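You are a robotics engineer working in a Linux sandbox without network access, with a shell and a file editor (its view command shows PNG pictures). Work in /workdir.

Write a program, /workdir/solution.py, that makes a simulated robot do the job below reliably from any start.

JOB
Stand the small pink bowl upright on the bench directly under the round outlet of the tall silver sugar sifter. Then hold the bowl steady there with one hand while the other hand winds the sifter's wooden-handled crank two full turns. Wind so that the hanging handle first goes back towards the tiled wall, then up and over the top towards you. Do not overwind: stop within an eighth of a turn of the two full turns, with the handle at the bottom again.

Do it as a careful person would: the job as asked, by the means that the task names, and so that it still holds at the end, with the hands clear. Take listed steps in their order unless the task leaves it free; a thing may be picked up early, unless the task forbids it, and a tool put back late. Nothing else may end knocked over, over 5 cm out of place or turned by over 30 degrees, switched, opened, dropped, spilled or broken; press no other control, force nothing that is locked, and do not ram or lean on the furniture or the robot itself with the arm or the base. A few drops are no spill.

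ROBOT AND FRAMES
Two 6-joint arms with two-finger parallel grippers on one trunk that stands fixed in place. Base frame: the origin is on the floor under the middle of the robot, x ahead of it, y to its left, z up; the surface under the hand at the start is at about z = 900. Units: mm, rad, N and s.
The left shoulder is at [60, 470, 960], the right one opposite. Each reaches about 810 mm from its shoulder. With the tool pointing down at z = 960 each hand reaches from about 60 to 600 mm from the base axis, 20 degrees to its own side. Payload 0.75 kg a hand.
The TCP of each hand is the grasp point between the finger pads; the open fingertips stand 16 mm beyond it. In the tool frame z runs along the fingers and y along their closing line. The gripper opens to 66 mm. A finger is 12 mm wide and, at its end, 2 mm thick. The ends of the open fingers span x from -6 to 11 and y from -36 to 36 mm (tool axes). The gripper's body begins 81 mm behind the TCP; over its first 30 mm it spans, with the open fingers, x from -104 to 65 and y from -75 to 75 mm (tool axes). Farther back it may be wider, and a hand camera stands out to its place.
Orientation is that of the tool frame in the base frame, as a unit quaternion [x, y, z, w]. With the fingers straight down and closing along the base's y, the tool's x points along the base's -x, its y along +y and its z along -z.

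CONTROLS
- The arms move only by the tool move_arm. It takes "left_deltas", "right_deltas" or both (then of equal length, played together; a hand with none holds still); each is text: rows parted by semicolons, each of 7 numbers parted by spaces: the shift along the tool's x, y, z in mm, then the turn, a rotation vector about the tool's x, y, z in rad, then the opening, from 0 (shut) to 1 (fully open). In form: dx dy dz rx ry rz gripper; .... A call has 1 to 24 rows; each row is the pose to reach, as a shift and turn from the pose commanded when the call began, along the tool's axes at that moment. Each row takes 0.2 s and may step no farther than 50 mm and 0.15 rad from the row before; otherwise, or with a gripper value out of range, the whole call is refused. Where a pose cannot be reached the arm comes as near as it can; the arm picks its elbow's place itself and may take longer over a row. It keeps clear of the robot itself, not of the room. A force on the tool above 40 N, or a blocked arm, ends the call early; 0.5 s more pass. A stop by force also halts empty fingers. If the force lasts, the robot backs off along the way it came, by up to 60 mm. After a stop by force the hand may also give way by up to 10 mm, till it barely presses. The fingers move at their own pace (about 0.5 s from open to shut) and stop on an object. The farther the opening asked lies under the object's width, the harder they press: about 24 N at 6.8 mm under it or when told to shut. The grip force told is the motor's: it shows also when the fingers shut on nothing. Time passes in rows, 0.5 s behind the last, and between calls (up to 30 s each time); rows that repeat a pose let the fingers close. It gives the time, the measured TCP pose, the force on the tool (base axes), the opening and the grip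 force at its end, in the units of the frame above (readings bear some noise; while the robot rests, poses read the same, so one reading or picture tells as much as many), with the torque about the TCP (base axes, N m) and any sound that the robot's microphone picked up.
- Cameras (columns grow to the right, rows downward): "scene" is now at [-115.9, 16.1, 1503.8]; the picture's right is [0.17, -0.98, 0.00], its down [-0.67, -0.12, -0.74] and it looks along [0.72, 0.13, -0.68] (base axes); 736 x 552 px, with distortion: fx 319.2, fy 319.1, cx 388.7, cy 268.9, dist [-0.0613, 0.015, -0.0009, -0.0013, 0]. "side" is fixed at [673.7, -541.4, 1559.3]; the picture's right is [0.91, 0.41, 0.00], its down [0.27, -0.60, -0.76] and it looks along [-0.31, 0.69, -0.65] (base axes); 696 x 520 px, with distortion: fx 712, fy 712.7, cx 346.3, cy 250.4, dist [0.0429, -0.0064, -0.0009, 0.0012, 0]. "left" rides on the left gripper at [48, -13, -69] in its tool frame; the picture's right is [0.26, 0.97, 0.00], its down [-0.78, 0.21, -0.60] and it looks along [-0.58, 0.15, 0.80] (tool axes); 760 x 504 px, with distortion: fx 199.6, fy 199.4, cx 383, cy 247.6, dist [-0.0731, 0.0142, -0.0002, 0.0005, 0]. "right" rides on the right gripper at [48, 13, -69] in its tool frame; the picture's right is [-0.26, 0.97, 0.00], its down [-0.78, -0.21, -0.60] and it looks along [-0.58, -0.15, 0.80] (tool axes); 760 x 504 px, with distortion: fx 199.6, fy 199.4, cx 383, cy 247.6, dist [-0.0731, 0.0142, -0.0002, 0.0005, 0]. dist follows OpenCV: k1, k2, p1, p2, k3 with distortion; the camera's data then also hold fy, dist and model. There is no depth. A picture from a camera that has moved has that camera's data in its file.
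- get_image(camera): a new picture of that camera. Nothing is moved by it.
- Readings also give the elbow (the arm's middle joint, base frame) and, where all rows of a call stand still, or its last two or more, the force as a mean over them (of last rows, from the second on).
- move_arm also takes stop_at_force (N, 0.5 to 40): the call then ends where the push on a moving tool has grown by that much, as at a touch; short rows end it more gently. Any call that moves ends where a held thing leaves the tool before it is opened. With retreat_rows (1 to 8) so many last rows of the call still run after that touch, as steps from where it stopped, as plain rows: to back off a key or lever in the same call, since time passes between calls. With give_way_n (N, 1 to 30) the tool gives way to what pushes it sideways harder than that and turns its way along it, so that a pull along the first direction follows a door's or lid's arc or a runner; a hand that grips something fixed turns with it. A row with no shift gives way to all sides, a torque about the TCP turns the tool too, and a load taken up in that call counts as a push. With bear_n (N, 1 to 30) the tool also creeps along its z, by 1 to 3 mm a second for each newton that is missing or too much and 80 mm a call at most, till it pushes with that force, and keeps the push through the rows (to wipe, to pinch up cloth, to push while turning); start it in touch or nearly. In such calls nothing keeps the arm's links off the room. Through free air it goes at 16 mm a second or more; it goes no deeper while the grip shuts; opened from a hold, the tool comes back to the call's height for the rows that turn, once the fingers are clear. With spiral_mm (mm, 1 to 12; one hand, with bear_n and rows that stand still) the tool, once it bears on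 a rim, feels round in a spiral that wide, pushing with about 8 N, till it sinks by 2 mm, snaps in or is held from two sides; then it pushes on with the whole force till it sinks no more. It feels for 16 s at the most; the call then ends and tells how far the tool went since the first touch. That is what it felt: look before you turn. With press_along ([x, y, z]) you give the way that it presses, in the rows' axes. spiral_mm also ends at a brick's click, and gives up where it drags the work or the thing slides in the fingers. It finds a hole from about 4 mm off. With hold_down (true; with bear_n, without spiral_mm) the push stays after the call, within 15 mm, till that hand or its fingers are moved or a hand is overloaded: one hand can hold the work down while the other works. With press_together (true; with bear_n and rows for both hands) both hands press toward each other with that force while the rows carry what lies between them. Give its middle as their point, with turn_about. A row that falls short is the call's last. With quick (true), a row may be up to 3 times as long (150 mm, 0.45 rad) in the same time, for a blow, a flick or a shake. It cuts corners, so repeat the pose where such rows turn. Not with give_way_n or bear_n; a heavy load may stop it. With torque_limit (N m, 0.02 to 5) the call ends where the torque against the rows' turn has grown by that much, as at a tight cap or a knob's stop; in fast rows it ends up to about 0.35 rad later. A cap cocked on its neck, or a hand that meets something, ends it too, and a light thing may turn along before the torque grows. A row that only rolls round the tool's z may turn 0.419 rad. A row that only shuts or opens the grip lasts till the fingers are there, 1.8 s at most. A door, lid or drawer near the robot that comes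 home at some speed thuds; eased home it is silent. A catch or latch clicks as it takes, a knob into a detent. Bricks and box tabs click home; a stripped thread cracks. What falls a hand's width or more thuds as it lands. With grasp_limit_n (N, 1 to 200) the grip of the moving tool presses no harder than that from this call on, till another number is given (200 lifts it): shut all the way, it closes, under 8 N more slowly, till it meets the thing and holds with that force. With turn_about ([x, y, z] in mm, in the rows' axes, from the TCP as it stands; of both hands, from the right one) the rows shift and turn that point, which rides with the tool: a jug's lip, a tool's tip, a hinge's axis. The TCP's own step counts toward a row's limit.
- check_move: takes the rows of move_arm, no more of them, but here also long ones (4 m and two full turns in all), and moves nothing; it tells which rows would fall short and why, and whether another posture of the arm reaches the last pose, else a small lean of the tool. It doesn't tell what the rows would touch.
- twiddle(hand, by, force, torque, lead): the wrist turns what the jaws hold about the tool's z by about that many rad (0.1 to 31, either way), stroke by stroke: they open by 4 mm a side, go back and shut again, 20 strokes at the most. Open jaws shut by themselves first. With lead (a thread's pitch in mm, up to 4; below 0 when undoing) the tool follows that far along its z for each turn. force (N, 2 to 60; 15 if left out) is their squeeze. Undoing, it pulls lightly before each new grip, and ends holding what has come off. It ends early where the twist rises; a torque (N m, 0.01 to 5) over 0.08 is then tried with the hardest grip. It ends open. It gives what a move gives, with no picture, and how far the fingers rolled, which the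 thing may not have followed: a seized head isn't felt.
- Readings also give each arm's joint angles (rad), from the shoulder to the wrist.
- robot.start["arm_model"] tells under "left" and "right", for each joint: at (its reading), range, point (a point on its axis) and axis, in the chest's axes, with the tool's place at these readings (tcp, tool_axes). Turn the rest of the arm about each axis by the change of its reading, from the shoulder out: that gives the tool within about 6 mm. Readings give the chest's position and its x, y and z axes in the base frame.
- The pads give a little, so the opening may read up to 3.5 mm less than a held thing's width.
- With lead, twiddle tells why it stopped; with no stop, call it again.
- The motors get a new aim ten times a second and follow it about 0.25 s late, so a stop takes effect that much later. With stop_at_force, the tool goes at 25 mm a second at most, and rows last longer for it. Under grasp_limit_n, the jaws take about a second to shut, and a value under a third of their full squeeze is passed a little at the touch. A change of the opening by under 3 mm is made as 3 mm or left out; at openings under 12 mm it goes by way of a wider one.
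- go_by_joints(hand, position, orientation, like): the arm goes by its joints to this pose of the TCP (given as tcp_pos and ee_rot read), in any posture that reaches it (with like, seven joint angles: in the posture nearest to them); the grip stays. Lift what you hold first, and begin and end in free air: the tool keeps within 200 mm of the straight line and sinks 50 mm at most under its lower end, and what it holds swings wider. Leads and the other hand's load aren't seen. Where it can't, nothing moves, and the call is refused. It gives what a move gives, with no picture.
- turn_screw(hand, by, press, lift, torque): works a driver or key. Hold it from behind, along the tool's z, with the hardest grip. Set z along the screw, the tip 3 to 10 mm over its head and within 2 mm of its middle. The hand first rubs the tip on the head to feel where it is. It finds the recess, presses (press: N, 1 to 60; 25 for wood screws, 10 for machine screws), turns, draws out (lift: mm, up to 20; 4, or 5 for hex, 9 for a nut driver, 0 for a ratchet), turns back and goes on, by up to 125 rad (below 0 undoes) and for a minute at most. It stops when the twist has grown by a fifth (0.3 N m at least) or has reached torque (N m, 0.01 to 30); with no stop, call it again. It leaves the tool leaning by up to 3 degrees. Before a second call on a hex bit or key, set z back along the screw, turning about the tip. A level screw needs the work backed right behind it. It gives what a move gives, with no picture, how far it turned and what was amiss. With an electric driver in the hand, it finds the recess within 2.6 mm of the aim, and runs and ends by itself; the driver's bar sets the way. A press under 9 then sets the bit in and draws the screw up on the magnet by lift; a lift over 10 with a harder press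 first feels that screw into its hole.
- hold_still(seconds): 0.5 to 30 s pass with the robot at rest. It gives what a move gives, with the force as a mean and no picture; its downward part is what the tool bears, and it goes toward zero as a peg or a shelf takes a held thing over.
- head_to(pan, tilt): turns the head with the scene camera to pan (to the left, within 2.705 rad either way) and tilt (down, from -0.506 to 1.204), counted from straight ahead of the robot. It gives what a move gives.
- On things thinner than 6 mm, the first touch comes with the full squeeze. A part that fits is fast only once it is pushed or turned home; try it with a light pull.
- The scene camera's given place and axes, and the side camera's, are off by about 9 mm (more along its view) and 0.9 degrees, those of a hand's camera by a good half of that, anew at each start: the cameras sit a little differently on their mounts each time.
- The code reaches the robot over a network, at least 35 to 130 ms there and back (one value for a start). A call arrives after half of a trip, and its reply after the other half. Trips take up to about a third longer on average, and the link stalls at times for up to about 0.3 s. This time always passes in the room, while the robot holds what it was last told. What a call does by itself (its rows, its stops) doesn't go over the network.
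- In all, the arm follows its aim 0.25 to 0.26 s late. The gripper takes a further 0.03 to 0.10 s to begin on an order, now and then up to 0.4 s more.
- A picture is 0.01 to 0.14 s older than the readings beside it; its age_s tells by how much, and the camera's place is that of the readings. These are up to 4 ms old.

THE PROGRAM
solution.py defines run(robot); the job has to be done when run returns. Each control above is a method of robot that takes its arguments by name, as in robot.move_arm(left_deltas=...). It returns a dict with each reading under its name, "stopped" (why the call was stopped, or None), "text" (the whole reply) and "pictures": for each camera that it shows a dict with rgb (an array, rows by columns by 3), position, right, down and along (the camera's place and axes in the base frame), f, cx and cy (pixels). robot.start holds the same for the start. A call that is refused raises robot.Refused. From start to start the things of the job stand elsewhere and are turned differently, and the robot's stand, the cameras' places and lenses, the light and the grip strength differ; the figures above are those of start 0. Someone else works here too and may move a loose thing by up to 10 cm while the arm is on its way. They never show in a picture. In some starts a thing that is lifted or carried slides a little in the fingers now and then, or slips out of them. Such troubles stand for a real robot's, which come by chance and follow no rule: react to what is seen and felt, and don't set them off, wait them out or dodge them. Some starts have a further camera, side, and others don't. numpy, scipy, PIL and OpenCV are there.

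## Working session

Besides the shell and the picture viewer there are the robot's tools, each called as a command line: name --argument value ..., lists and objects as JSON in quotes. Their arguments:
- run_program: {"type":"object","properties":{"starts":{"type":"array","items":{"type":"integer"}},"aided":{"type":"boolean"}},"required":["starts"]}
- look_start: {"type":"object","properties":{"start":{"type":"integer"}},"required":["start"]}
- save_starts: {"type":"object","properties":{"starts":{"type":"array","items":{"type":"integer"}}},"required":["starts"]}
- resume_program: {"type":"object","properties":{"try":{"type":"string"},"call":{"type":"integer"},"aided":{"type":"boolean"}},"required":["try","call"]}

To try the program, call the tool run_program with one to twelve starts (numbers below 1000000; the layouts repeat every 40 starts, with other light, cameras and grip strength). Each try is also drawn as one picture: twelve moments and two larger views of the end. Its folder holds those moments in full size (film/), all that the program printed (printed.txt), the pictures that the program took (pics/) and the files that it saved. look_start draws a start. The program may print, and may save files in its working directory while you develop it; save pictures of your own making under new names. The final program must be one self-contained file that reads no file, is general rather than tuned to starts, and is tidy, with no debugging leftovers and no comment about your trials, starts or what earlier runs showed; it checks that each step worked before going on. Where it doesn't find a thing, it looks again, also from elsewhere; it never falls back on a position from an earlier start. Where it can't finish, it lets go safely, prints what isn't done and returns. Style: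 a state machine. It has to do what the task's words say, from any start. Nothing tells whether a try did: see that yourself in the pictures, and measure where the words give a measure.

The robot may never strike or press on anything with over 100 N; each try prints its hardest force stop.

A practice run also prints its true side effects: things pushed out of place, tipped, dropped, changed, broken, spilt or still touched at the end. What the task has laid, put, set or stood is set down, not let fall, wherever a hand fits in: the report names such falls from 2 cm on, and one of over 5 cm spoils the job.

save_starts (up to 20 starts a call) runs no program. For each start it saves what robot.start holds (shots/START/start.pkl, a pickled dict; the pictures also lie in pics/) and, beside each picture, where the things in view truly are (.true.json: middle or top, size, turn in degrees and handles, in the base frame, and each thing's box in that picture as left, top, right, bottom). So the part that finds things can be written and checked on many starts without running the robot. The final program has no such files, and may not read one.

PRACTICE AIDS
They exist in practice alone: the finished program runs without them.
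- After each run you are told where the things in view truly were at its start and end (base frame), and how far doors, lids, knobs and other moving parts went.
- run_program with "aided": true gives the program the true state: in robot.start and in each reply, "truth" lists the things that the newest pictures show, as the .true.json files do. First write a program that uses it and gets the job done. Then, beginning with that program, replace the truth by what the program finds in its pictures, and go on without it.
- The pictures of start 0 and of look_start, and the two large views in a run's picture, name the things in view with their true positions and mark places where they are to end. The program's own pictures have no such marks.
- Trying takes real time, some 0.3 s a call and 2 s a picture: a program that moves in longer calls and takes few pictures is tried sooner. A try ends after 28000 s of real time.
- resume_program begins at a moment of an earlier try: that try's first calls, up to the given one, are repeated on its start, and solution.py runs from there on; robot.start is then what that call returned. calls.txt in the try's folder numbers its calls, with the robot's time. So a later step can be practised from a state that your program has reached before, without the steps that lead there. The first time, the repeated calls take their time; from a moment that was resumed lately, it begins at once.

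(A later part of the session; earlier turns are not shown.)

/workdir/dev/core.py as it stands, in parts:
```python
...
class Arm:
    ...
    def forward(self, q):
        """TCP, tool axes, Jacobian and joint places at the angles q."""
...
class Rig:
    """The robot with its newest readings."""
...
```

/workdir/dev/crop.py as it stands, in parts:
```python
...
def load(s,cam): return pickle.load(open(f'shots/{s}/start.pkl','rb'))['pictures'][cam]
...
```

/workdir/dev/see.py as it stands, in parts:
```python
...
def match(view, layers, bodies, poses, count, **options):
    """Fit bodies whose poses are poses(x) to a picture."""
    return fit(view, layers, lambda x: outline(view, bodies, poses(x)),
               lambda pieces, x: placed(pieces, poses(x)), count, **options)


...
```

run_program --starts '[9,2,10,11]' --aided true

```text
start 9: the program ran to its end; ended at 245 s after 179 calls; force stops 0; side effects: none; picture: runs/017_start9/film.png
truly, at the start (base frame, mm): small bowl middle [312.0, 144.0, 928.0], turned 83.0 degrees; sugar sifter stand top [590.0, 70.0, 900.0], turned 180.0 degrees; sugar sifter crank middle [590.0, -15.0, 1033.0], turned to 0.0 degrees (shut 0.0, open 360.0); egg wash bowl middle [390.0, -150.0, 920.0], turned 180.0 degrees; plum pastry middle [369.0, 260.0, 915.0]; chilled pie in its tin middle [512.0, -150.0, 915.0], turned 180.0 degrees; poppy seed mill crank middle [590.0, 395.0, 1033.0], turned to 0.0 degrees (shut 0.0, open 360.0)
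truly, at the end (base frame, mm): small bowl middle [594.0, 66.0, 928.0], turned 118.0 degrees; sugar sifter stand top [590.0, 70.0, 900.0], turned 180.0 degrees; sugar sifter crank middle [576.0, -15.0, 1035.0], turned to 708.2 degrees (shut 0.0, open 360.0); plum pastry middle [369.0, 260.0, 915.0]; egg wash bowl middle [390.0, -150.0, 920.0], turned 180.0 degrees; chilled pie in its tin middle [512.0, -150.0, 915.0], turned 180.0 degrees; poppy seed mill crank middle [590.0, 395.0, 1033.0], turned to 0.0 degrees (shut 0.0, open 360.0); rolling pin middle [530.0, -450.0, 928.0], turned -90.0 degrees; dough ball middle [710.0, -330.0, 919.0]; glazing brush middle [685.0, -160.0, 906.0], turned -90.0 degrees; small steel bowl middle [590.0, 480.0, 930.0], turned 180.0 degrees; dough ball middle [710.0, -450.0, 920.0]; baking tray middle [740.0, -450.0, 908.0], turned -90.0 degrees; nozzle drawer middle [381.0, -350.0, 697.0], slid to 0.0 (shut 0.0, open 370.0); dough ball middle [710.0, -570.0, 919.0]
truly, parts that move: sugar sifter crank turns from 0 (shut) to 360 (open) degrees: 0 at the start, -1.7 to 712.7 on the way, 708.2 at the end; poppy seed mill crank turns from 0 (shut) to 360 (open) degrees: 0 at the start, 0 to 0 on the way, 0 at the end; nozzle drawer slides from 0 (shut) to 370 (open) mm: 0 at the start, 0 to 0 on the way, 0 at the end
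5.]
== drop_handle  call 137 t=182
  142 right sifter [ 17.7 -17.1   6.4] lean [ 0.6 -0.1 -2.9] angle 511 (true 512.5) clear 0.69 n 181
== take_handle  call 142 t=187
  144 right sifter [ 17.6 -14.7   9.9] lean [ 0.6 -2.3 -3.8] angle 509 (true 512.5) clear 0.50 n 257
handle gap 20.5
== wind  call 146 t=194
   STOP call 147 stopped in row 4 (right hand): the held thing left the tool; the commanded pose is now the measured one
  148 right sifter [ 18.2 -14.2   8.4] lean [-0.6  1.7 -3.1] angle 557 (true 544.9) clear 0.37 n 302
     wind to 170 lag -26.2 drive 7.5 end-in-tool [  1.7  17.7 -31.8] gap 18.1 f [ 2.  2. -1.] q [ 56.  82.  92. -40. -99. 132.]
== drop_handle  call 148 t=196
  153 right sifter [ 17.7 -14.5   7.8] lean [ 0.8  2.5 -3.8] angle 564 (true 564.7) clear 0.77 n 154
== take_handle  call 154 t=206
  156 right sifter [12.  -3.1  0.3] lean [1.  2.  2.3] angle 569 (true 564.7) clear 0.45 n 679
handle gap 22.2
== wind  call 158 t=213
  160 right sifter [ 4.5 -3.9  3.3] lean [0.9 2.  1.6] angle 604 (true 601.9) clear 0.35 n 612
     wind to -121 lag -5.0 drive 7.5 end-in-tool [-10.2  -1.1 -22.5] gap 20.3 f [-7. -8.  1.] q [ 65.  46.  94.  40.  88. 183.]
  162 right sifter [ 1.7 -3.8 -0.1] lean [1.8 1.2 1. ] angle 631 (true 631.9) clear 0.42 n 651
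     wind to -90 lag -1.7 drive 7.1 end-in-tool [-10.7  -0.9 -16.5] gap 20.7 f [ -9. -12.   1.] q [ 65.  50.  93.  39. 103. 199.]
  164 right sifter [ 2.8 -3.8 -0.2] lean [1.8 1.5 0.9] angle 659 (true 659.3) clear 0.49 n 528
     wind to -60 lag 1.2 drive 6.9 end-in-tool [ -7.4  -0.5 -18.2] gap 19.8 f [-14.  -7.  -0.] q [ 64.  57.  93.  39. 103. 200.]
  166 right sifter [ 1.6 -4.2  1.2] lean [1.6 1.5 0.6] angle 686 (true 685.0) clear 0.52 n 484
     wind to -30 lag 3.8 drive 7.0 end-in-tool [ -5.   -1.2 -21.6] gap 18.8 f [-23. -10.   0.] q [ 62.  64.  94.  39.  92. 191.]
  168 right sifter [ 1.7 -5.8 -0.3] lean [1.7 1.5 0.1] angle 714 (true 712.7) clear 0.56 n 468
     wind to 0 lag 5.7 drive 7.3 end-in-tool [ -3.4  -1.7 -24.3] gap 18.2 f [-18. -10.  -3.] q [ 60.  70.  94.  36.  71. 177.]
== drop_handle  call 168 t=227
  173 right sifter [-1.3 -3.6  0.8] lean [2.1 1.1 0.4] angle 710 (true 708.2) clear 0.56 n 338
== let_go  call 173 t=232
  178 left sifter [ 4.2  3.7 -3.5] lean [-0.2  0.7  1.3] angle 1 (true 708.2) clear 0.43 n 401
  178 bowl [600.5  69.8 922.8] tilt 5 clear 0.64 pink 0.74 | true [594.0, 66.0, 928.0] tilt 0 err [ 6.5  3.8 -5.2] | tcp [ 563.   129.5 1001.5] gap 30.0
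== finish  call 179 t=245

start 2: the program crashed; ended at 2 s after 2 calls; force stops 0; side effects: none; picture: runs/017_start2/film.png
truly, at the start (base frame, mm): small bowl middle [320.0, 41.0, 928.0], turned -49.0 degrees; sugar sifter stand top [590.0, 120.0, 900.0], turned 180.0 degrees; sugar sifter crank middle [590.0, 35.0, 1033.0], turned to 0.0 degrees (shut 0.0, open 360.0); egg wash bowl middle [390.0, -100.0, 920.0], turned 180.0 degrees; plum pastry middle [369.0, 310.0, 915.0]; chilled pie in its tin middle [512.0, -100.0, 915.0], turned 180.0 degrees; poppy seed mill crank middle [590.0, 445.0, 1033.0], turned to 0.0 degrees (shut 0.0, open 360.0); rolling pin middle [530.0, -400.0, 928.0], turned -90.0 degrees
truly, at the end (base frame, mm): small bowl middle [320.0, 41.0, 928.0], turned -49.0 degrees; sugar sifter stand top [590.0, 120.0, 900.0], turned 180.0 degrees; sugar sifter crank middle [590.0, 35.0, 1033.0], turned to 0.0 degrees (shut 0.0, open 360.0); egg wash bowl middle [390.0, -100.0, 920.0], turned 180.0 degrees; plum pastry middle [369.0, 310.0, 915.0]; chilled pie in its tin middle [512.0, -100.0, 915.0], turned 180.0 degrees; poppy seed mill crank middle [590.0, 445.0, 1033.0], turned to 0.0 degrees (shut 0.0, open 360.0); rolling pin middle [530.0, -400.0, 928.0], turned -90.0 degrees
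truly, parts that move: sugar sifter crank turns from 0 (shut) to 360 (open) degrees: 0 at the start, 0 to 0 on the way, 0 at the end; poppy seed mill crank turns from 0 (shut) to 360 (open) degrees: 0 at the start, 0 to 0 on the way, 0 at the end
== survey  call 0 t=0
Traceback (most recent call last):
  File "solution.py", line 907, in run
    Job(robot).run()
    ~~~~~~~~~~~~~~^^
  File "solution.py", line 686, in run
    state = state()
  File "solution.py", line 725, in survey
    arm.swing(self.REST[arm.side])
    ~~~~~~~~~^^^^^^^^^^^^^^^^^^^^^
  File "solution.py", line 192, in swing
    return self.follow(path)
           ~~~~~~~~~~~^^^^^^
  File "solution.py", line 172, in follow
    return self.send(poses, **options)
           ~~~~~~~~~^^^^^^^^^^^^^^^^^^
  File "solution.py", line 155, in send
    reply = self.rig.call("move_arm", **{self.side + "_deltas": text}, **options)
  File "solution.py", line 236, in call
    reply = getattr(self.robot, name)(**arguments)
  File "solution.py", line 921, in f
    r=getattr(s.r,name)(**k); d={a:b for a,b in r.items() if a!='pictures'}
Refused: 1.0015 is not a number from 0 to 1

start 10: the program ran to its end; ended at 155 s after 122 calls; force stops 0; side effects: none; picture: runs/017_start10/film.png
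truly, at the start (base frame, mm): small bowl middle [391.0, -53.0, 928.0], turned 74.0 degrees; sugar sifter stand top [640.0, 20.0, 900.0], turned 180.0 degrees; sugar sifter crank middle [640.0, -65.0, 1033.0], turned to 0.0 degrees (shut 0.0, open 360.0); plum pastry middle [419.0, 210.0, 915.0]; egg wash bowl middle [440.0, -200.0, 920.0], turned 180.0 degrees; chilled pie in its tin middle [562.0, -200.0, 915.0], turned 180.0 degrees; poppy seed mill crank middle [640.0, 345.0, 1033.0], turned to 0.0 degrees (shut 0.0, open 360.0)
truly, at the end (base frame, mm): small bowl middle [639.0, 20.0, 928.0], turned 112.0 degrees; sugar sifter stand top [640.0, 20.0, 900.0], turned 180.0 degrees; sugar sifter crank middle [640.0, -65.0, 1033.0], turned to 0.0 degrees (shut 0.0, open 360.0); egg wash bowl middle [440.0, -200.0, 920.0], turned 180.0 degrees; plum pastry middle [419.0, 210.0, 915.0]; chilled pie in its tin middle [562.0, -200.0, 915.0], turned 180.0 degrees; poppy seed mill crank middle [640.0, 345.0, 1033.0], turned to 0.0 degrees (shut 0.0, open 360.0); rolling pin middle [580.0, -500.0, 928.0], turned -90.0 degrees; glazing brush middle [735.0, -210.0, 906.0], turned -90.0 degrees; small steel bowl middle [640.0, 430.0, 930.0], turned 180.0 degrees; dough ball middle [760.0, -380.0, 919.0]; nozzle drawer middle [431.0, -400.0, 697.0], slid to 0.0 (shut 0.0, open 370.0); dough ball middle [760.0, -500.0, 920.0]
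truly, parts that move: sugar sifter crank turns from 0 (shut) to 360 (open) degrees: 0 at the start, 0 to 0 on the way, 0 at the end; poppy seed mill crank turns from 0 (shut) to 360 (open) degrees: 0 at the start, 0 to 0 on the way, 0 at the end; nozzle drawer slides from 0 (shut) to 370 (open) mm: 0 at the start, 0 to 0 on the way, 0 at the end
 bowl [644.5  23.7 929.7] tilt 4 clear 0.62 pink 0.41 | true [640.0, 19.0, 928.0] tilt 0 err [4.5 4.7 1.7] | tcp [625.3  75.7 977.9] gap 29.8
  101 left sifter [2.  4.5 2.6] lean [-1.5 -0.9 -0.2] angle 1 (true 0.0) clear 0.57 n 289
  101 bowl [643.2  24.2 930.1] tilt 2 clear 0.61 pink 0.21 | true [640.0, 19.0, 928.0] tilt 0 err [3.2 5.2 2.1] | tcp [657.3  60.5 955.9] gap 29.8
== back_off  call 101 t=129
  104 bowl [642.3  24.7 930.3] tilt 1 clear 0.66 pink 0.47 | true [640.0, 20.0, 928.0] tilt 0 err [2.3 4.7 2.3] | tcp [612.4  81.7 990. ] gap 29.8
== take_bowl  call 104 t=133
dip 36 homing True
  106 left sifter [2.8 4.8 1.1] lean [-1.6 -0.7 -0.1] angle -0 (true 0.0) clear 0.61 n 506
  106 bowl [644.2  23.5 928.4] tilt 2 clear 0.66 pink 0.83 | true [640.0, 20.0, 928.0] tilt 0 err [4.2 3.5 0.4] | tcp [ 582.9   96.2 1013.4] gap 29.8
  108 left sifter [2.4 5.  2.2] lean [-1.4 -0.8  0. ] angle -0 (true 0.0) clear 0.60 n 410
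  108 bowl [642.4  24.9 929.7] tilt 2 clear 0.65 pink 0.72 | true [640.0, 20.0, 928.0] tilt 0 err [2.4 4.9 1.7] | tcp [626.1  74.3 980. ] gap 29.8
  110 left sifter [1.7 3.6 2.3] lean [-1.6 -1.1  0.3] angle 1 (true 0.0) clear 0.59 n 291
  110 bowl [642.9  24.4 929.5] tilt 3 clear 0.62 pink 0.13 | true [640.0, 20.0, 928.0] tilt 0 err [2.9 4.4 1.5] | tcp [654.9  61.1 956.1] gap 29.8
== back_off  call 110 t=140
  113 bowl [642.   24.5 929.2] tilt 1 clear 0.68 pink 0.72 | true [640.0, 20.0, 928.0] tilt 0 err [2.  4.5 1.2] | tcp [610.8  81.8 989.6] gap 29.8
== take_bowl  call 113 t=144
dip 36 homing True
  115 left sifter [2.4 4.8 1. ] lean [-1.6 -0.5 -0. ] angle -0 (true 0.0) clear 0.59 n 506
  115 bowl [644.1  23.6 928.2] tilt 3 clear 0.66 pink 0.81 | true [640.0, 20.0, 928.0] tilt 0 err [4.1 3.6 0.2] | tcp [ 581.1   95.7 1012.5] gap 29.8
  117 left sifter [2.5 5.5 2.1] lean [-1.5 -0.8 -0.2] angle 0 (true 0.0) clear 0.59 n 408
  117 bowl [642.3  24.9 929.9] tilt 1 clear 0.65 pink 0.61 | true [640.0, 20.0, 928.0] tilt 0 err [2.3 4.9 1.9] | tcp [625.5  74.2 978. ] gap 29.8
  119 left sifter [1.4 4.1 2.6] lean [-1.6 -1.1  0.2] angle 1 (true 0.0) clear 0.59 n 290
  119 bowl [642.5  24.9 929.8] tilt 3 clear 0.62 pink 0.19 | true [640.0, 20.0, 928.0] tilt 0 err [2.5 4.9 1.8] | tcp [654.7  61.1 955.6] gap 29.8
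== back_off  call 119 t=151
  122 bowl [642.2  25.  929.6] tilt 2 clear 0.67 pink 0.70 | true [639.0, 20.0, 928.0] tilt 0 err [3.2 5.  1.6] | tcp [610.9  82.8 988.7] gap 29.8
Not done: no success in the step take_bowl
== finish  call 122 t=155

start 11: the program ran to its end; ended at 290 s after 200 calls; force stops 0; side effects: pink bowl is still touched; picture: runs/017_start11/film.png
truly, at the start (base frame, mm): small bowl middle [404.0, 3.0, 928.0], turned 76.0 degrees; sugar sifter stand top [640.0, 70.0, 900.0], turned -180.0 degrees; sugar sifter crank middle [640.0, -15.0, 1033.0], turned to 0.0 degrees (shut 0.0, open 360.0); egg wash bowl middle [440.0, -150.0, 920.0], turned 180.0 degrees; plum pastry middle [419.0, 260.0, 915.0]; chilled pie in its tin middle [562.0, -150.0, 915.0], turned 180.0 degrees
truly, at the end (base frame, mm): small bowl middle [639.0, 70.0, 930.0], turned 97.0 degrees; sugar sifter stand top [640.0, 70.0, 900.0], turned -180.0 degrees; sugar sifter crank middle [574.0, -15.0, 1091.0], turned to 277.3 degrees (shut 0.0, open 360.0); chilled pie in its tin middle [562.0, -150.0, 915.0], turned 180.0 degrees; plum pastry middle [419.0, 260.0, 915.0]; glazing brush middle [735.0, -160.0, 906.0], turned -90.0 degrees; poppy seed mill crank middle [640.0, 395.0, 1033.0], turned to 0.0 degrees (shut 0.0, open 360.0); egg wash bowl middle [440.0, -150.0, 920.0], turned 180.0 degrees; dough ball middle [760.0, -330.0, 919.0]; small steel bowl middle [640.0, 480.0, 930.0], turned 180.0 degrees; rolling pin middle [580.0, -450.0, 928.0], turned -90.0 degrees; dough ball middle [760.0, -450.0, 920.0]; baking tray middle [790.0, -450.0, 908.0], turned -90.0 degrees; spice jar middle [888.0, -180.0, 1565.0], turned -95.0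 degrees
truly, parts that move: sugar sifter crank turns from 0 (shut) to 360 (open) degrees: 0 at the start, -2.2 to 277.3 on the way, 277.3 at the end; poppy seed mill crank turns from 0 (shut) to 360 (open) degrees: 0 at the start, 0 to 0 on the way, 0 at the end; nozzle drawer slides from 0 (shut) to 370 (open) mm: 0 at the start, 0 to 0 on the way, 0 at the end
8 drive 4.5 end-in-tool [-13.3  -5.3  -2.6] gap 0.0 f [-21. -10.  -1.] q [ 50. 100.  38.  39.  82. 167.]
  157 right sifter [ 11.9 -20.8  -3.7] lean [5.9 3.4 0.8] angle 406 (true 266.4) clear 0.41 n 496
     wind to 48 lag 1.8 drive 4.3 end-in-tool [-15.  -10.6  -7.2] gap 0.0 f [9. 5. 4.] q [ 53. 103.  39.  23.  50. 158.]
  159 right sifter [ 13.5 -21.6  -5.2] lean [ 5.3  4.1 -2.4] angle 433 (true 266.4) clear 0.46 n 523
     wind to 76 lag 3.2 drive 4.5 end-in-tool [-15.1 -23.7  -5.1] gap 0.0 f [-10.  -8.   2.] q [ 55. 104.  40.   0.  18. 162.]
  161 right sifter [ 17.9 -24.8  -4.3] lean [ 5.2  4.  -5.6] angle 460 (true 266.4) clear 0.38 n 413
     wind to 105 lag 4.9 drive 4.7 end-in-tool [-20.9 -23.7  -7.4] gap 0.0 f [-16. -12.   0.] q [ 55. 106.  41.  -2. -13. 146.]
  163 right sifter [ 12.5 -19.2  -6.3] lean [ 5.9  4.3 -4.2] angle 504 (true 266.4) clear 0.33 n 307
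     wind to 134 lag -9.3 drive 5.1 end-in-tool [ -6.7  -3.2 -15.3] gap 0.0 f [-3. -1.  4.] q [ 55. 109.  39. -13. -44. 140.]
  165 right sifter [ 12.2 -25.8  -2.9] lean [ 8.   2.6 -4.8] angle 522 (true 266.4) clear 0.20 n 330
     wind to 163 lag 0.0 drive 4.4 end-in-tool [-15.2  -9.  -15.6] gap 0.0 f [-6. -3.  2.] q [ 53. 112.  41. -38. -75. 143.]
  167 right sifter [ 10.7 -22.6  -0.5] lean [ 8.2  3.8 -2.9] angle 549 (true 269.5) clear 0.20 n 280
     wind to 192 lag 0.0 drive 4.4 end-in-tool [ -9.    1.5 -10.9] gap 0.0 f [-13. -14.   4.] q [  52.  117.   41.  -40. -103.  125.]
== drop_handle  call 167 t=240
  172 right sifter [ 20.4 -28.6  -0.2] lean [10.5  7.8 -4.4] angle 541 (true 277.3) clear 0.37 n 297
== take_handle  call 173 t=251
  175 right sifter [ 21.3 -24.2   2.1] lean [9.3 7.8 0.1] angle 535 (true 277.3) clear 0.21 n 675
handle gap 0.0
== drop_handle  call 177 t=259
  182 right sifter [ 19.5 -27.5   6.2] lean [ 9.4 10.3 -2.9] angle 537 (true 277.3) clear 0.21 n 657
== take_handle  call 182 t=263
  184 right sifter [ 23.6 -20.2   2.1] lean [8.6 7.7 0.1] angle 532 (true 277.3) clear 0.24 n 709
handle gap 0.0
== drop_handle  call 186 t=272
  191 right sifter [ 21.  -27.4   5.2] lean [9.8 8.3 0.2] angle 535 (true 277.3) clear 0.22 n 643
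== take_handle  call 191 t=277
  193 right sifter [ 18.3 -29.5   3. ] lean [ 9.1  8.9 -2.8] angle 538 (true 277.3) clear 0.20 n 675
handle gap 0.0
== drop_handle  call 195 t=286
  200 right sifter [ 17.9 -26.9   6.9] lean [ 9.3 10.  -2.8] angle 537 (true 277.3) clear 0.20 n 646
Not done: no success in the step take_handle
== finish  call 200 t=290
```

```bash
cd /workdir; sed -n '/== take_handle/,$p' runs/017_start9/printed.txt | cut -c1-150 | head -75; echo; sed -n '/== take_handle/,$p' runs/017_start11/printed.txt | cut -c1-150 | head -75
```

```text
== take_handle  call 78 t=99
  80 right sifter [-0.8 -0.2 -5. ] lean [ 1.9 -0.3  0.5] angle 2 (true 0.0) clear 0.57 n 313
  82 right sifter [ 2.1 -3.3 -4.4] lean [2.5 0.7 0.5] angle 1 (true 0.0) clear 0.57 n 401
handle gap 23.2
== wind  call 84 t=110
  86 right sifter [ 5.8 -8.4 -3.4] lean [ 1.2  1.2 -0.3] angle 23 (true 22.4) clear 0.55 n 424
     wind to 28 lag 5.5 drive 5.0 end-in-tool [-18.2  -1.5 -14.3] gap 22.8 f [-24. -16.  -5.] q [ 62.  72.  95.  15.  44. 179.]
  88 right sifter [ 10.  -11.2  -2.5] lean [ 0.9  2.2 -0.4] angle 48 (true 48.8) clear 0.54 n 534
     wind to 55 lag 7.9 drive 5.4 end-in-tool [-16.4  -0.9 -13.8] gap 22.6 f [-8. -6. -4.] q [ 61.  76.  94.  -2.  16. 178.]
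  90 right sifter [ 11.2 -13.5  -6.1] lean [ 1.   0.8 -1. ] angle 84 (true 82.9) clear 0.60 n 512
     wind to 83 lag -1.4 drive 6.1 end-in-tool [-14.6  -1.5  -7.8] gap 23.6 f [-19. -15.  -7.] q [ 59.  78.  94.  -4. -15. 160.]
  92 right sifter [ 14.8 -15.2  -3.7] lean [ 0.7  1.3 -1.4] angle 114 (true 113.4) clear 0.63 n 405
     wind to 110 lag -3.9 drive 6.0 end-in-tool [-14.5  -0.7  -6.7] gap 23.8 f [-4. -5.  1.] q [ 57.  80.  94. -14. -44. 152.]
  94 right sifter [ 17.3 -16.4  -1.7] lean [ 0.9  0.4 -1.4] angle 139 (true 138.2) clear 0.58 n 371
     wind to 137 lag -1.8 drive 5.7 end-in-tool [-12.9  -0.6  -9. ] gap 23.6 f [-18. -13.  -1.] q [ 54.  82.  92. -36. -68. 155.]
  96 right sifter [ 16.7 -16.2  -0.2] lean [ 1.7  1.1 -3.1] angle 164 (true 164.4) clear 0.49 n 330
     wind to 165 lag 0.3 drive 5.5 end-in-tool [-10.4   0.5 -11.3] gap 23.6 f [-18. -14.  -1.] q [ 54.  85.  92. -40. -95. 136.]
   STOP call 97 stopped in row 4 (right hand): the held thing left the tool; the commanded pose is now the measured one
  98 right sifter [ 18.4 -15.8   1.7] lean [ 1.2  2.1 -3.4] angle 199 (true 199.1) clear 0.50 n 269
     wind to 192 lag -6.5 drive 5.5 end-in-tool [-11.2   1.2 -16.5] gap 21.7 f [ 7.  6. -1.] q [  56.   88.   93.  -40. -124.  114.]
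== drop_handle  call 98 t=127
  103 right sifter [ 17.2 -14.2   7.9] lean [ 1.2  3.3 -3.7] angle 201 (true 202.6) clear 0.76 n 173
== take_handle  call 104 t=138
  106 right sifter [12.4 -2.  -0.6] lean [1.1 1.8 2.5] angle 207 (true 202.6) clear 0.47 n 675
handle gap 23.4
== wind  call 108 t=144
   STOP call 109 stopped in row 4 (right hand): the held thing left the tool; the commanded pose is now the measured one
  110 right sifter [ 6.2 -3.9  0.6] lean [0.9 2.8 1.9] angle 228 (true 225.9) clear 0.41 n 462
     wind to -124 lag 7.7 drive 5.5 end-in-tool [-13.2  -1.2 -20.6] gap 21.3 f [-10.  -7.  -5.] q [ 65.  46.  93.  38.  79. 175.]
== drop_handle  call 110 t=146
  115 right sifter [ 5.5 -0.4 -0.5] lean [1.3 1.2 1.9] angle 228 (true 225.5) clear 0.45 n 776
== take_handle  call 115 t=151
  117 right sifter [ 5.2 -1.8 -0.6] lean [1.5 1.3 1.9] angle 227 (true 225.5) clear 0.45 n 685
handle gap 23.0
== wind  call 119 t=159
  121 right sifter [ 2.5 -4.2  4.7] lean [1.1 2.2 1. ] angle 264 (true 261.2) clear 0.37 n 673
     wind to -103 lag -7.1 drive 5.5 end-in-tool [-12.4  -0.9 -18.8] gap 21.1 f [-4. -6.  0.] q [ 66.  48.  94.  39.  98. 195.]
  123 right sifter [ 1.6 -3.8  2.2] lean [1.4 1.8 1. ] angle 282 (true 281.4) clear 0.43 n 576
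     wind to -74 lag 4.5 drive 5.0 end-in-tool [ -6.9  -0.7 -18.1] gap 19.9 f [-4. -3.  2.] q [ 65.  53.  94.  40. 104. 200.]
  125 right sifter [ 1.3 -3.8  2.3] lean [1.8 1.8 0.5] angle 311 (true 309.9) clear 0.51 n 501
     wind to -44 lag 4.6 drive 5.3 end-in-tool [ -4.4  -1.4 -22.9] gap 18.4 f [-10.  -2.   2.] q [ 63.  60.  94.  40.  98. 195.]
  127 right sifter [ 0.8 -5.   1.1] lean [1.8 1.6 0.2] angle 340 (true 338.1) clear 0.53 n 478
     wind to -15 lag 5.3 drive 5.7 end-in-tool [ -2.   -1.3 -26.9] gap 17.5 f [-24. -13.  -3.] q [ 61.  68.  93.  38.  83. 184.]
  129 right sifter [ 3.4 -7.  -1.6] lean [ 1.5  1.1 -0. ] angle 367 (true 365.6) clear 0.53 n 365
     wind to 15 lag 8.4 drive 6.1 end-in-tool [ -6.9  -1.7 -23.1] gap 18.8 f [-16. -11.  -4.] q [ 61.  72.  93.  29.  59. 175.]
  131 right sifter [  8.1 -10.1  -2.9] lean [ 0.8  1.2 -0.5] angle 397 (true 397.5) clear 0.53 n 438
     wind to 44 lag 7.5 drive 6.8 end-in-tool [ -9.6  -0.8 -16.8] gap 20.3 f [-23. -15.  -5.] q [ 61.  75.  93.   5.  29. 178.]
  133 right sifter [ 11.4 -13.4  -2.3] lean [ 0.8  2.  -1.1] angle 429 (true 430.3) clear 0.61 n 542
     wind to 74 lag 4.8 drive 7.4 end-in-tool [ -9.1  -1.1 -11.5] gap 21.7 f [-12. -11.  -0.] q [ 58.  78.  93.  -1.  -4. 164.]
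  135 right sifter [ 12.5 -15.2  -1.2] lean [ 0.6  1.4 -1.4] angle 467 (true 469.0) clear 0.65 n 381
     wind to 103 lag -4.0 drive 7.8 end-in-tool [-8.4 -0.2 -8.4] gap 23.0 f [ 0. -3.  0.] q [ 57.  79.  93.  -6. -36. 151.]
   STOP call 136 stopped in row 4 (right hand): the held thing left the tool; the commanded pose is now the measured one
  137 right sifter [ 17.4 -16.4  -1.7] lean [ 0.7  0.7 -1.3] angle 505 (true 504.6) clear 0.55 n 342
     wind to 133 lag -12.5 drive 7.5 end-in-tool [ -6.3  -0.5 -13.2] gap 21.1 f [-3. -2. -0.] q [ 55.  79.  93. -33. -66. 155.]
== drop_handle  call 137 t=182
  142 right sifter [ 17.7 -17.1   6.4] lean [ 0.6 -0.1 -2.9] angle 511 (true 512.5) clear 0.69 n 181
== take_handle  call 142 t=187
  144 right sifter [ 17.6 -14.7   9.9] lean [ 0.6 -2.3 -3.8] angle 509 (true 512.5) clear 0.50 n 257
handle gap 20.5
== wind  call 146 t=194
   STOP call 147 stopped in row 4 (right hand): the held thing left the tool; the commanded pose is now the measured one
  148 right sifter [ 18.2 -14.2   8.4] lean [-0.6  1.7 -3.1] angle 557 (true 544.9) clear 0.37 n 302
     wind to 170 lag -26.2 drive 7.5 end-in-tool [  1.7  17.7 -31.8] gap 18.1 f [ 2.  2. -1.] q [ 56.  82.  92. -40. -99. 132.]
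== drop_handle  call 148 t=196
  153 right sifter [ 17.7 -14.5   7.8] lean [ 0.8  2.5 -3.8] angle 564 (true 564.7) clear 0.77 n 154
== take_handle  call 154 t=206
  156 right sifter [12.  -3.1  0.3] lean [1.  2.  2.3] angle 569 (true 564.7) clear 0.45 n 679
handle gap 22.2
== wind  call 158 t=213
  160 right sifter [ 4.5 -3.9  3.3] lean [0.9 2.  1.6] angle 604 (true 601.9) clear 0.35 n 612
     wind to -121 lag -5.0 drive 7.5 end-in-tool [-10.2  -1.1 -22.5] gap 20.3 f [-7. -8.  1.] q [ 65.  46.  94.  40.  88. 183.]
  162 right sifter [ 1.7 -3.8 -0.1] lean [1.8 1.2 1. ] angle 631 (true 631.9) clear 0.42 n 651
     wind to -90 lag -1.7 drive 7.1 end-in-tool [-10.7  -0.9 -16.5] gap 20.7 f [ -9. -12.   1.] q [ 65.  50.  93.  39. 103. 199.]
  164 right sifter [ 2.8 -3.8 -0.2] lean [1.8 1.5 0.9] angle 659 (true 659.3) clear 0.49 n 528
     wind to -60 lag 1.2 drive 6.9 end-in-tool [ -7.4  -0.5 -18.2] gap 19.8 f [-14.  -7.  -0.] q [ 64.  57.  93.  39. 103. 200.]

== take_handle  call 76 t=99
  79 right sifter [-2.1 -8.3  7.6] lean [ 4.9  2.8 -0.3] angle 2 (true 0.0) clear 0.60 n 267
  81 right sifter [ 0.7 -8.5  5.4] lean [ 5.8  3.5 -0.3] angle 1 (true 0.0) clear 0.57 n 404
handle gap 23.2
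== wind  call 83 t=118
  85 right sifter [  7.1 -14.3   2.5] lean [ 5.8  3.7 -0.9] angle 22 (true 21.8) clear 0.57 n 402
     wind to 28 lag 5.9 drive 5.0 end-in-tool [-16.4  -3.4 -16.9] gap 22.8 f [13.  7.  2.] q [ 53. 101.  41.  38.  70. 160.]
  87 right sifter [ 10.9 -18.8  -2.1] lean [ 5.6  3.6 -1. ] angle 50 (true 49.6) clear 0.55 n 522
     wind to 56 lag 5.8 drive 5.5 end-in-tool [-15.4  -3.7 -11.8] gap 23.6 f [-24. -15.  -9.] q [ 55. 104.  39.  14.  43. 162.]
  89 right sifter [ 16.5 -25.4  -1.7] lean [ 5.4  4.8 -1.2] angle 78 (true 79.5) clear 0.62 n 480
     wind to 83 lag 4.4 drive 5.9 end-in-tool [-16.6  -3.6  -7. ] gap 24.3 f [-3. -3. -2.] q [ 54. 106.  41.  -0.  10. 158.]
  91 right sifter [ 23.  -32.5  -3.4] lean [ 5.5  4.  -1.5] angle 118 (true 117.2) clear 0.61 n 360
     wind to 110 lag -8.0 drive 6.3 end-in-tool [-15.2  -2.2  -6.6] gap 24.4 f [10.  2.  1.] q [ 53. 109.  37.  -0. -18. 142.]
  93 right sifter [ 24.1 -34.3  -3.6] lean [ 6.2  3.2 -1.6] angle 140 (true 143.4) clear 0.42 n 321
     wind to 137 lag -3.0 drive 5.7 end-in-tool [-13.2  -8.   -9.5] gap 23.7 f [5. 1. 3.] q [ 52. 110.  39. -17. -47. 143.]
  95 right sifter [ 24.4 -36.4  -1.9] lean [ 7.3  3.1 -2.9] angle 167 (true 169.7) clear 0.44 n 283
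     wind to 165 lag -1.8 drive 5.4 end-in-tool [ -9.7  -6.1 -14. ] gap 23.8 f [13.  6.  5.] q [ 50. 112.  40. -37. -76. 145.]
  97 right sifter [ 29.5 -36.3   6.1] lean [ 5.5  3.2 -2.7] angle 197 (true 198.2) clear 0.46 n 308
     wind to 192 lag -5.4 drive 5.3 end-in-tool [-16.4  -0.   -8.3] gap 24.1 f [17.  5.  4.] q [  50.  116.   41.  -40. -104.  129.]
== drop_handle  call 97 t=135
  102 right sifter [ 28.1 -36.4  14.1] lean [ 4.7  6.1 -1.9] angle 197 (true 198.4) clear 0.75 n 184
== take_handle  call 103 t=146
  105 right sifter [ 26.  -35.9   8.5] lean [9.6 7.2 3.9] angle 198 (true 198.4) clear 0.30 n 576
handle gap 15.0
== drop_handle  call 107 t=153
  112 right sifter [ 27.7 -31.7  14.1] lean [7.8 8.8 0.8] angle 201 (true 194.7) clear 0.21 n 633
== take_handle  call 112 t=158
  114 right sifter [ 24.1 -23.8  10.9] lean [7.  7.3 3.4] angle 199 (true 194.7) clear 0.26 n 608
handle gap 18.8
== wind  call 116 t=166
  118 right sifter [ 29.6 -37.8  13.3] lean [ 2.3  7.3 -5. ] angle 222 (true 214.7) clear 0.17 n 520
     wind to -133 lag 0.0 drive 4.8 end-in-tool [-17.7   3.1 -17.2] gap 20.1 f [21. 12.  4.] q [ 53.  74.  39.  40. 107. 176.]
  120 right sifter [ 26.3 -35.5  13.3] lean [ 3.6  8.  -2.3] angle 263 (true 240.9) clear 0.16 n 678
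     wind to -104 lag 0.0 drive 4.8 end-in-tool [-21.7   5.2 -14.4] gap 18.3 f [-7. -5.  2.] q [ 55.  76.  37.  40. 125. 193.]
   STOP call 121 stopped in row 4 (right hand): the held thing left the tool; the commanded pose is now the measured one
  122 right sifter [ 28.8 -31.4  12.8] lean [8.6 7.6 4.2] angle 286 (true 254.8) clear 0.21 n 511
     wind to -74 lag 0.0 drive 4.8 end-in-tool [ -6.5   8.8 -27.6] gap 1.8 f [16.  8.  5.] q [ 53.  82.  42.  40. 129. 197.]
== drop_handle  call 122 t=175
  127 right sifter [ 15.2 -23.6  12.9] lean [5.7 4.9 5. ] angle 288 (true 252.6) clear 0.34 n 424
== take_handle  call 127 t=181
  129 right sifter [  9.7 -24.9   8.9] lean [5.8 3.9 4.8] angle 290 (true 252.6) clear 0.34 n 419
handle gap 0.0
== drop_handle  call 131 t=189
  136 right sifter [  8.2 -21.2   6.7] lean [5.5 3.3 3.9] angle 289 (true 254.2) clear 0.33 n 314
== take_handle  call 136 t=194
  138 right sifter [  6.  -21.7   2.6] lean [5.7 2.6 3.9] angle 294 (true 254.2) clear 0.34 n 380
handle gap 0.0
== drop_handle  call 140 t=202
  145 right sifter [  7.6 -17.8   2.8] lean [4.9 2.6 3.8] angle 290 (true 255.7) clear 0.31 n 302
== take_handle  call 145 t=207
  147 right sifter [  6.4 -19.8  -0.5] lean [5.2 2.3 3.9] angle 292 (true 255.7) clear 0.34 n 416
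handle gap 26.6
== wind  call 149 t=217
  151 right sifter [  5.2 -18.8   1.3] lean [5.6 2.9 2.8] angle 318 (true 266.4) clear 0.35 n 456
     wind to -39 lag 2.4 drive 4.8 end-in-tool [ -0.2 -11.1 -16. ] gap 0.0 f [3. 3. 3.] q [ 53.  91.  38.  38. 124. 200.]
  153 right sifter [  7.4 -20.5  -1. ] lean [6.4 2.6 3.2] angle 357 (true 266.4) clear 0.34 n 450
     wind to -10 lag -7.2 drive 5.0 end-in-tool [-15.5   0.4   0.9] gap 0.0 f [-21. -11.  -4.] q [ 52.  95.  38.  39. 106. 187.]
  155 right sifter [ 10.4 -20.   -2.2] lean [6.8 2.5 2.9] angle 380 (true 266.4) clear 0.35 n 371
     wind to 19 lag -1.8 drive 4.5 end-in-tool [-13.3  -5.3  -2.6] gap 0.0 f [-21. -10.  -1.] q [ 50. 100.  38.  39.  82. 167.]
  157 right sifter [ 11.9 -20.8  -3.7] lean [5.9 3.4 0.8] angle 406 (true 266.4) clear 0.41 n 496
     wind to 48 lag 1.8 drive 4.3 end-in-tool [-15.  -10.6  -7.2] gap 0.0 f [9. 5. 4.] q [ 53. 103.  39.  23.  50. 158.]
  159 right sifter [ 13.5 -21.6  -5.2] lean [ 5.3  4.1 -2.4] angle 433 (true 266.4) clear 0.46 n 523
     wind to 76 lag 3.2 drive 4.5 end-in-tool [-15.1 -23.7  -5.1] gap 0.0 f [-10.  -8.   2.] q [ 55. 104.  40.   0.  18. 162.]
  161 right sifter [ 17.9 -24.8  -4.3] lean [ 5.2  4.  -5.6] angle 460 (true 266.4) clear 0.38 n 413
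     wind to 105 lag 4.9 drive 4.7 end-in-tool [-20.9 -23.7  -7.4] gap 0.0 f [-16. -12.   0.] q [ 55. 106.  41.  -2. -13. 146.]
  163 right sifter [ 12.5 -19.2  -6.3] lean [ 5.9  4.3 -4.2] angle 504 (true 266.4) clear 0.33 n 307
     wind to 134 lag -9.3 drive 5.1 end-in-tool [ -6.7  -3.2 -15.3] gap 0.0 f [-3. -1.  4.] q [ 55. 109.  39. -13. -44. 140.]
  165 right sifter [ 12.2 -25.8  -2.9] lean [ 8.   2.6 -4.8] angle 522 (true 266.4) clear 0.20 n 330
     wind to 163 lag 0.0 drive 4.4 end-in-tool [-15.2  -9.  -15.6] gap 0.0 f [-6. -3.  2.] q [ 53. 112.  41. -38. -75. 143.]
  167 right sifter [ 10.7 -22.6  -0.5] lean [ 8.2  3.8 -2.9] angle 549 (true 269.5) clear 0.20 n 280
     wind to 192 lag 0.0 drive 4.4 end-in-tool [ -9.    1.5 -10.9] gap 0.0 f [-13. -14.   4.] q [  52.  117.   41.  -40. -103.  125.]
== drop_handle  call 167 t=240
  172 right sifter [ 20.4 -28.6  -0.2] lean [10.5  7.8 -4.4] angle 541 (true 277.3) clear 0.37 n 297
== take_handle  call 173 t=251
  175 right sifter [ 21.3 -24.2   2.1] lean [9.3 7.8 0.1] angle 535 (true 277.3) clear 0.21 n 675
```

```bash
cd /workdir && cat > dev/off.py <<'EOF'
exec(open('/workdir/dev/vis.py').read())
import re
class Fake:
    def __init__(s,st): s.start=st
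def data(run,side,last=10**9):
    log=pickle.load(open('/workdir/runs/%s/log.pkl'%run,'rb')); rig=Rig(Fake(log[0][2])); arm=getattr(rig,side); nows=[]; now={}
    for n,k,d in log: now={**now,**d}; nows.append(now)
    out=[]
    for l in open('/workdir/runs/%s/printed.txt'%run):
        m=re.match(r'\s+(\d+) %s sifter \[(.*?)\] lean \[(.*?)\] angle (\S+) \(true (\S+)\) clear (\S+)'%side,l)
        if m and int(m[1])<=last and float(m[6])>0.36:
            rig.now=nows[int(m[1])]; q=arm.angles; tcp,R,J,pts=arm.forward(q)
            out.append((int(m[1]),q,np.array(m[2].split(),float),np.array(m[3].split(),float),J,R,arm.gap))
    return out
if __name__=='__main__':
  for run,side,last in (('016_start0','right',999),('017_start9','right',999),('017_start11','right',103),('016_start0','left',999),('017_start9','left',999),('017_start11','left',999)):
    D=data(run,side,last); A=[];b=[]
    for i,q,s,l,J,R,g in D:
        A.append(np.hstack([-J[:3]*np.pi/180,np.eye(3)])/2); b.append(s/2)
        A.append(np.hstack([-J[3:],np.zeros((3,3))])/0.7); b.append(l/0.7)
    A=np.vstack(A+[np.diag([1/2]*6+[1/3]*3)]); b=np.r_[np.concatenate(b),np.zeros(9)]
    x=np.linalg.lstsq(A,b,rcond=None)[0]; r=(b-A@x)[:-9].reshape(-1,6)*[2,2,2,.7,.7,.7]
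    print(run,side,'offsets',x,'rms',r.std(0))
    if side=='right':
        for d,e in zip(D,r): print('   ',d[0],np.round(d[1],1),'gap %2.0f'%d[6],e)
EOF
python dev/off.py
```

```text
016_start0 right offsets [ 0.   0.2 -0.3 -0.2 -0.2 -3.9  2.2  2.   0.6] rms [1.3 0.9 2.5 0.4 1.  0.3]
    134 [0.4 0.4 1.2 0.4 0.9 1.7] gap 50 [-2.5 -0.8  1.4 -1.3 -0.8 -0.3]
    136 [0.5 0.5 1.1 0.4 0.9 1.7] gap 50 [ 2.4  0.7 -5.3  0.7 -0.6  0.3]
    140 [0.6 0.6 1.1 0.1 0.4 1.8] gap 20 [ 2.2  0.1 -0.3  0.2  0.1  0.3]
    142 [ 0.6  0.6  1.1 -0.   0.1  1.8] gap 20 [ 1.1  0.1  0.7  0.1 -0.5  0.1]
    144 [ 0.6  0.7  1.1  0.  -0.2  1.6] gap 22 [ 0.1 -0.4  0.6  0.3 -0.3 -0.1]
    146 [ 0.5  0.7  1.1 -0.2 -0.5  1.6] gap 24 [-0.2 -0.3  0.5  0.4 -0.3 -0.3]
    148 [ 0.5  0.7  1.1 -0.4 -0.8  1.6] gap 23 [-0.6 -0.3 -1.6  1.1 -0.8 -0.9]
    150 [ 0.5  0.7  1.1 -0.4 -1.1  1.3] gap 23 [-0.2  0.1 -1.1  0.7 -0.  -0.5]
    152 [ 0.5  0.8  1.1 -0.4 -1.4  1.1] gap 21 [-0.6  0.2 -1.2  0.2  0.7 -0.3]
    157 [ 0.4  0.8  1.1 -0.4 -1.7  1.1] gap 50 [-1.6  2.9  5.3 -0.5  3.4 -0.1]
    160 [0.5 0.3 1.1 0.4 0.7 1.6] gap 50 [ 1.4 -0.1 -1.1  0.1 -0.4  0.4]
    164 [0.6 0.3 1.1 0.4 0.8 1.7] gap 24 [-0.  -0.9  1.3  0.3  0.2  0.2]
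    166 [0.6 0.3 1.1 0.4 0.9 1.9] gap 24 [-0.9 -0.5  3.8 -0.2  0.5 -0.1]
    168 [0.6 0.4 1.1 0.4 1.  1.9] gap 24 [-1.7 -0.4 -0.3 -0.2 -0.5 -0. ]
    170 [0.6 0.5 1.1 0.4 0.9 1.9] gap 23 [-0.3 -0.3 -1.1 -0.2 -0.5  0. ]
    172 [0.6 0.5 1.1 0.4 0.7 1.8] gap 21 [-0.6 -0.  -1.   0.  -0.5  0. ]
    174 [0.6 0.6 1.1 0.2 0.5 1.8] gap 20 [ 0.7 -0.  -0.7  0.1  0.   0.1]
    176 [0.6 0.6 1.1 0.  0.2 1.8] gap 21 [ 0.6 -0.1  0.1  0.2 -0.3  0. ]
    178 [ 0.6  0.7  1.1 -0.  -0.1  1.6] gap 22 [ 0.4 -0.1  0.1  0.3 -0.4 -0.1]
    180 [ 0.5  0.7  1.1 -0.2 -0.5  1.6] gap 23 [-0.3 -0.5  0.2  0.3 -0.3 -0.2]
    182 [ 0.5  0.7  1.1 -0.4 -0.7  1.6] gap 23 [-0.1 -0.3 -0.8  0.2  0.2 -0.4]
    184 [ 0.5  0.7  1.1 -0.4 -1.1  1.4] gap 23 [-0.3  0.3 -0.8  0.3  0.1 -0.2]
    186 [ 0.5  0.8  1.1 -0.4 -1.4  1.1] gap 21 [-0.4  0.3 -0.7  0.3  0.7 -0.3]
    191 [ 0.4  0.8  1.1 -0.4 -1.7  1.1] gap 50 [-0.5  2.5  5.3 -0.6  3.5  0.1]
    194 [0.5 0.3 1.1 0.4 0.7 1.6] gap 50 [ 2.3  0.  -0.7 -0.1 -0.2  0.6]
    198 [0.6 0.3 1.1 0.4 0.7 1.7] gap 24 [ 0.1 -0.9  1.8  0.1 -0.1  0.3]
    200 [0.6 0.3 1.1 0.4 0.9 1.8] gap 24 [-0.7 -0.8  3.7 -0.3  0.2 -0. ]
    202 [0.6 0.4 1.1 0.4 1.  1.9] gap 24 [-2.3 -0.7  2.7  0.3  0.2 -0.3]
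    204 [0.6 0.4 1.1 0.4 0.9 1.9] gap 23 [-1.3 -0.4 -0.7 -0.1 -0.7 -0.1]
    206 [0.6 0.5 1.1 0.4 0.8 1.8] gap 22 [-0.2 -0.1 -1.2 -0.1 -0.4  0. ]
    208 [0.6 0.6 1.1 0.3 0.6 1.8] gap 21 [ 1.5 -0.1 -0.9  0.2 -0.1  0.3]
    213 [0.4 0.5 1.1 0.4 0.9 1.7] gap 50 [ 3.4  1.8 -7.8  0.4 -0.8  0.3]
017_start9 right offsets [ 0.8  0.6 -1.7 -3.3 -0.1  2.1  6.9 -0.9  3.7] rms [2.6 1.2 2.9 0.6 0.9 0.5]
    80 [0.5 0.6 0.9 0.4 1.1 1.8] gap 50 [-3.5  2.3 -7.2  0.1 -1.7 -0.5]
    82 [0.5 0.6 0.9 0.4 0.9 1.8] gap 50 [-1.2  0.2 -6.   1.  -0.8 -0.2]
    86 [0.6 0.7 0.9 0.2 0.4 1.8] gap 23 [-0.5 -0.8 -1.2  0.6 -0.5 -0.2]
    88 [ 0.6  0.8  0.9 -0.   0.2  1.8] gap 23 [ 1.4 -1.1  0.7  0.5  0.5  0.2]
    90 [ 0.6  0.8  0.9 -0.  -0.1  1.6] gap 24 [-0.1 -1.  -2.8  0.7 -0.8  0.3]
    92 [ 0.6  0.8  0.9 -0.1 -0.4  1.5] gap 24 [ 0.9 -0.8 -1.2  0.2 -0.3  0.5]
    94 [ 0.5  0.8  0.9 -0.4 -0.7  1.5] gap 24 [ 1.6 -1.1 -1.5  0.  -0.9  0.9]
    96 [ 0.5  0.8  0.9 -0.4 -1.   1.4] gap 24 [-0.8 -0.2 -1.8  0.5 -0.2 -0.4]
    98 [ 0.6  0.9  0.9 -0.4 -1.2  1.1] gap 22 [-0.6  0.1 -1.3 -0.4  0.6 -0.2]
    103 [ 0.5  0.9  0.9 -0.4 -1.6  1.1] gap 50 [-0.7  2.6  3.6 -1.   1.8 -0.1]
    106 [0.5 0.4 0.9 0.4 0.8 1.6] gap 50 [ 8.   1.4 -0.3  0.1  0.6  1.5]
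    110 [0.7 0.5 0.9 0.4 0.8 1.8] gap 21 [1.3 0.2 0.9 0.1 1.4 1. ]
    115 [0.5 0.3 0.9 0.4 1.1 1.9] gap 50 [ 2.8  1.4 -1.4  0.  -0.1  0.4]
    117 [0.6 0.4 0.9 0.4 1.  1.9] gap 50 [ 2.2  0.5 -1.5  0.3 -0.   0.5]
    121 [0.7 0.5 0.9 0.4 1.  1.9] gap 21 [-1.  -0.9  3.7 -0.1  0.7 -0.1]
    123 [0.6 0.5 0.9 0.4 1.  2. ] gap 20 [-1.5 -0.7  0.6  0.1  0.2 -0.1]
    125 [0.6 0.6 0.9 0.4 1.  2. ] gap 18 [-2.  -0.3  0.7  0.4  0.2 -0.4]
    127 [0.6 0.7 0.9 0.4 0.8 1.8] gap 18 [-3.3 -0.5  0.1  0.6  0.  -0.4]
    129 [0.6 0.7 0.9 0.3 0.6 1.7] gap 19 [-1.9 -0.7 -0.8  0.6 -0.5 -0.2]
    131 [0.6 0.8 0.9 0.  0.3 1.8] gap 20 [ 0.6 -1.2  0.   0.4 -0.5 -0.1]
    133 [ 0.6  0.8  0.9 -0.  -0.   1.6] gap 22 [ 1.1 -1.8  1.   0.5  0.4 -0.1]
    135 [ 0.6  0.8  0.9 -0.1 -0.4  1.5] gap 23 [-0.8 -1.2  1.8  0.2 -0.2  0.3]
    137 [ 0.5  0.8  0.9 -0.3 -0.7  1.5] gap 21 [ 1.8 -1.2 -1.2 -0.1 -0.7  1. ]
    142 [ 0.4  0.9  0.9 -0.4 -1.2  1.4] gap 50 [ 1.3  0.5  3.7 -1.  -1.3  0.2]
    144 [ 0.4  0.9  0.9 -0.4 -1.1  1.3] gap 50 [ 0.9  2.5  7.5 -0.9 -3.5 -0.8]
    148 [ 0.6  0.8  0.9 -0.4 -1.   1.3] gap 18 [ 0.3  1.5  6.6 -1.9  0.3 -0.3]
    153 [ 0.5  0.9  0.9 -0.4 -1.5  1.1] gap 50 [-0.2  2.3  3.6 -1.3  1.1 -0.3]
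    156 [0.5 0.4 0.9 0.4 0.8 1.7] gap 50 [7.7 0.2 0.5 0.  0.8 1.2]
    162 [0.7 0.5 0.9 0.4 1.  2. ] gap 21 [-1.5 -0.6 -1.4  0.6 -0.4 -0.1]
    164 [0.6 0.6 0.9 0.4 1.  2. ] gap 20 [-0.3 -0.5 -1.9  0.4 -0.1 -0.1]
    166 [0.6 0.6 0.9 0.4 0.9 1.9] gap 19 [-2.  -0.2 -0.1  0.3 -0.1 -0.1]
    168 [0.6 0.7 0.9 0.4 0.7 1.8] gap 18 [-3.  -0.4 -0.5  0.6 -0.1 -0.3]
    173 [0.5 0.6 0.9 0.4 1.1 1.8] gap 50 [-4.  -1.  -1.3  0.4 -0.3 -0.6]
017_start11 right offsets [ 2.3  0.   0.6 -6.3 -1.7 -0.6  1.4  0.1 -2.7] rms [1.8 1.6 2.9 0.7 1.1 0.4]
    79 [0.4 1.  0.3 0.4 1.3 1.9] gap 50 [-2.7 -1.   1.2 -0.2 -0.8 -0. ]
    81 [0.5 0.9 0.4 0.4 1.2 1.8] gap 50 [-1.3 -0.5 -0.6  0.6 -0.3  0.3]
    85 [0.5 1.  0.4 0.4 0.7 1.6] gap 23 [-0.5 -0.7 -0.3  0.6 -0.6  0. ]
    87 [0.5 1.  0.4 0.1 0.4 1.6] gap 24 [-0.3 -0.3 -0.4  0.4 -0.9  0.3]
    89 [ 0.5  1.1  0.4 -0.   0.1  1.6] gap 24 [ 0.6 -0.4  1.5  0.1  0.3  0.5]
    91 [ 0.5  1.1  0.4 -0.  -0.2  1.4] gap 24 [ 3.4 -2.9 -0.4  0.2 -0.4 -0.1]
    93 [ 0.5  1.1  0.4 -0.2 -0.5  1.4] gap 24 [ 0.3  0.  -2.7  0.9 -1.2  0.2]
    95 [ 0.5  1.1  0.4 -0.4 -0.8  1.5] gap 24 [-2.1  0.8 -5.7  1.9 -1.1 -0.7]
    97 [ 0.5  1.2  0.4 -0.4 -1.   1.3] gap 24 [ 0.6  1.4 -0.2  0.3 -1.  -0.2]
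    102 [ 0.4  1.2  0.4 -0.4 -1.3  1.3] gap 50 [ 2.7  3.6  6.3 -0.8  2.5  0.6]
016_start0 left offsets [-2.  -0.7  1.4  5.3 -1.4 -2.3  2.2 -0.4 -3.1] rms [4.4 2.  1.5 0.4 0.8 0.6]
017_start9 left offsets [-0.8 -0.1  0.8  0.4 -1.5 -1.7  7.5 11.1 -3.9] rms [2.9 4.1 1.5 1.  0.6 0.7]
017_start11 left offsets [ 0.4 -0.9  1.2 -1.1 -0.5 -3.5 -0.6  3.3  1.4] rms [1.5 2.1 1.7 0.4 0.8 0.6]
```

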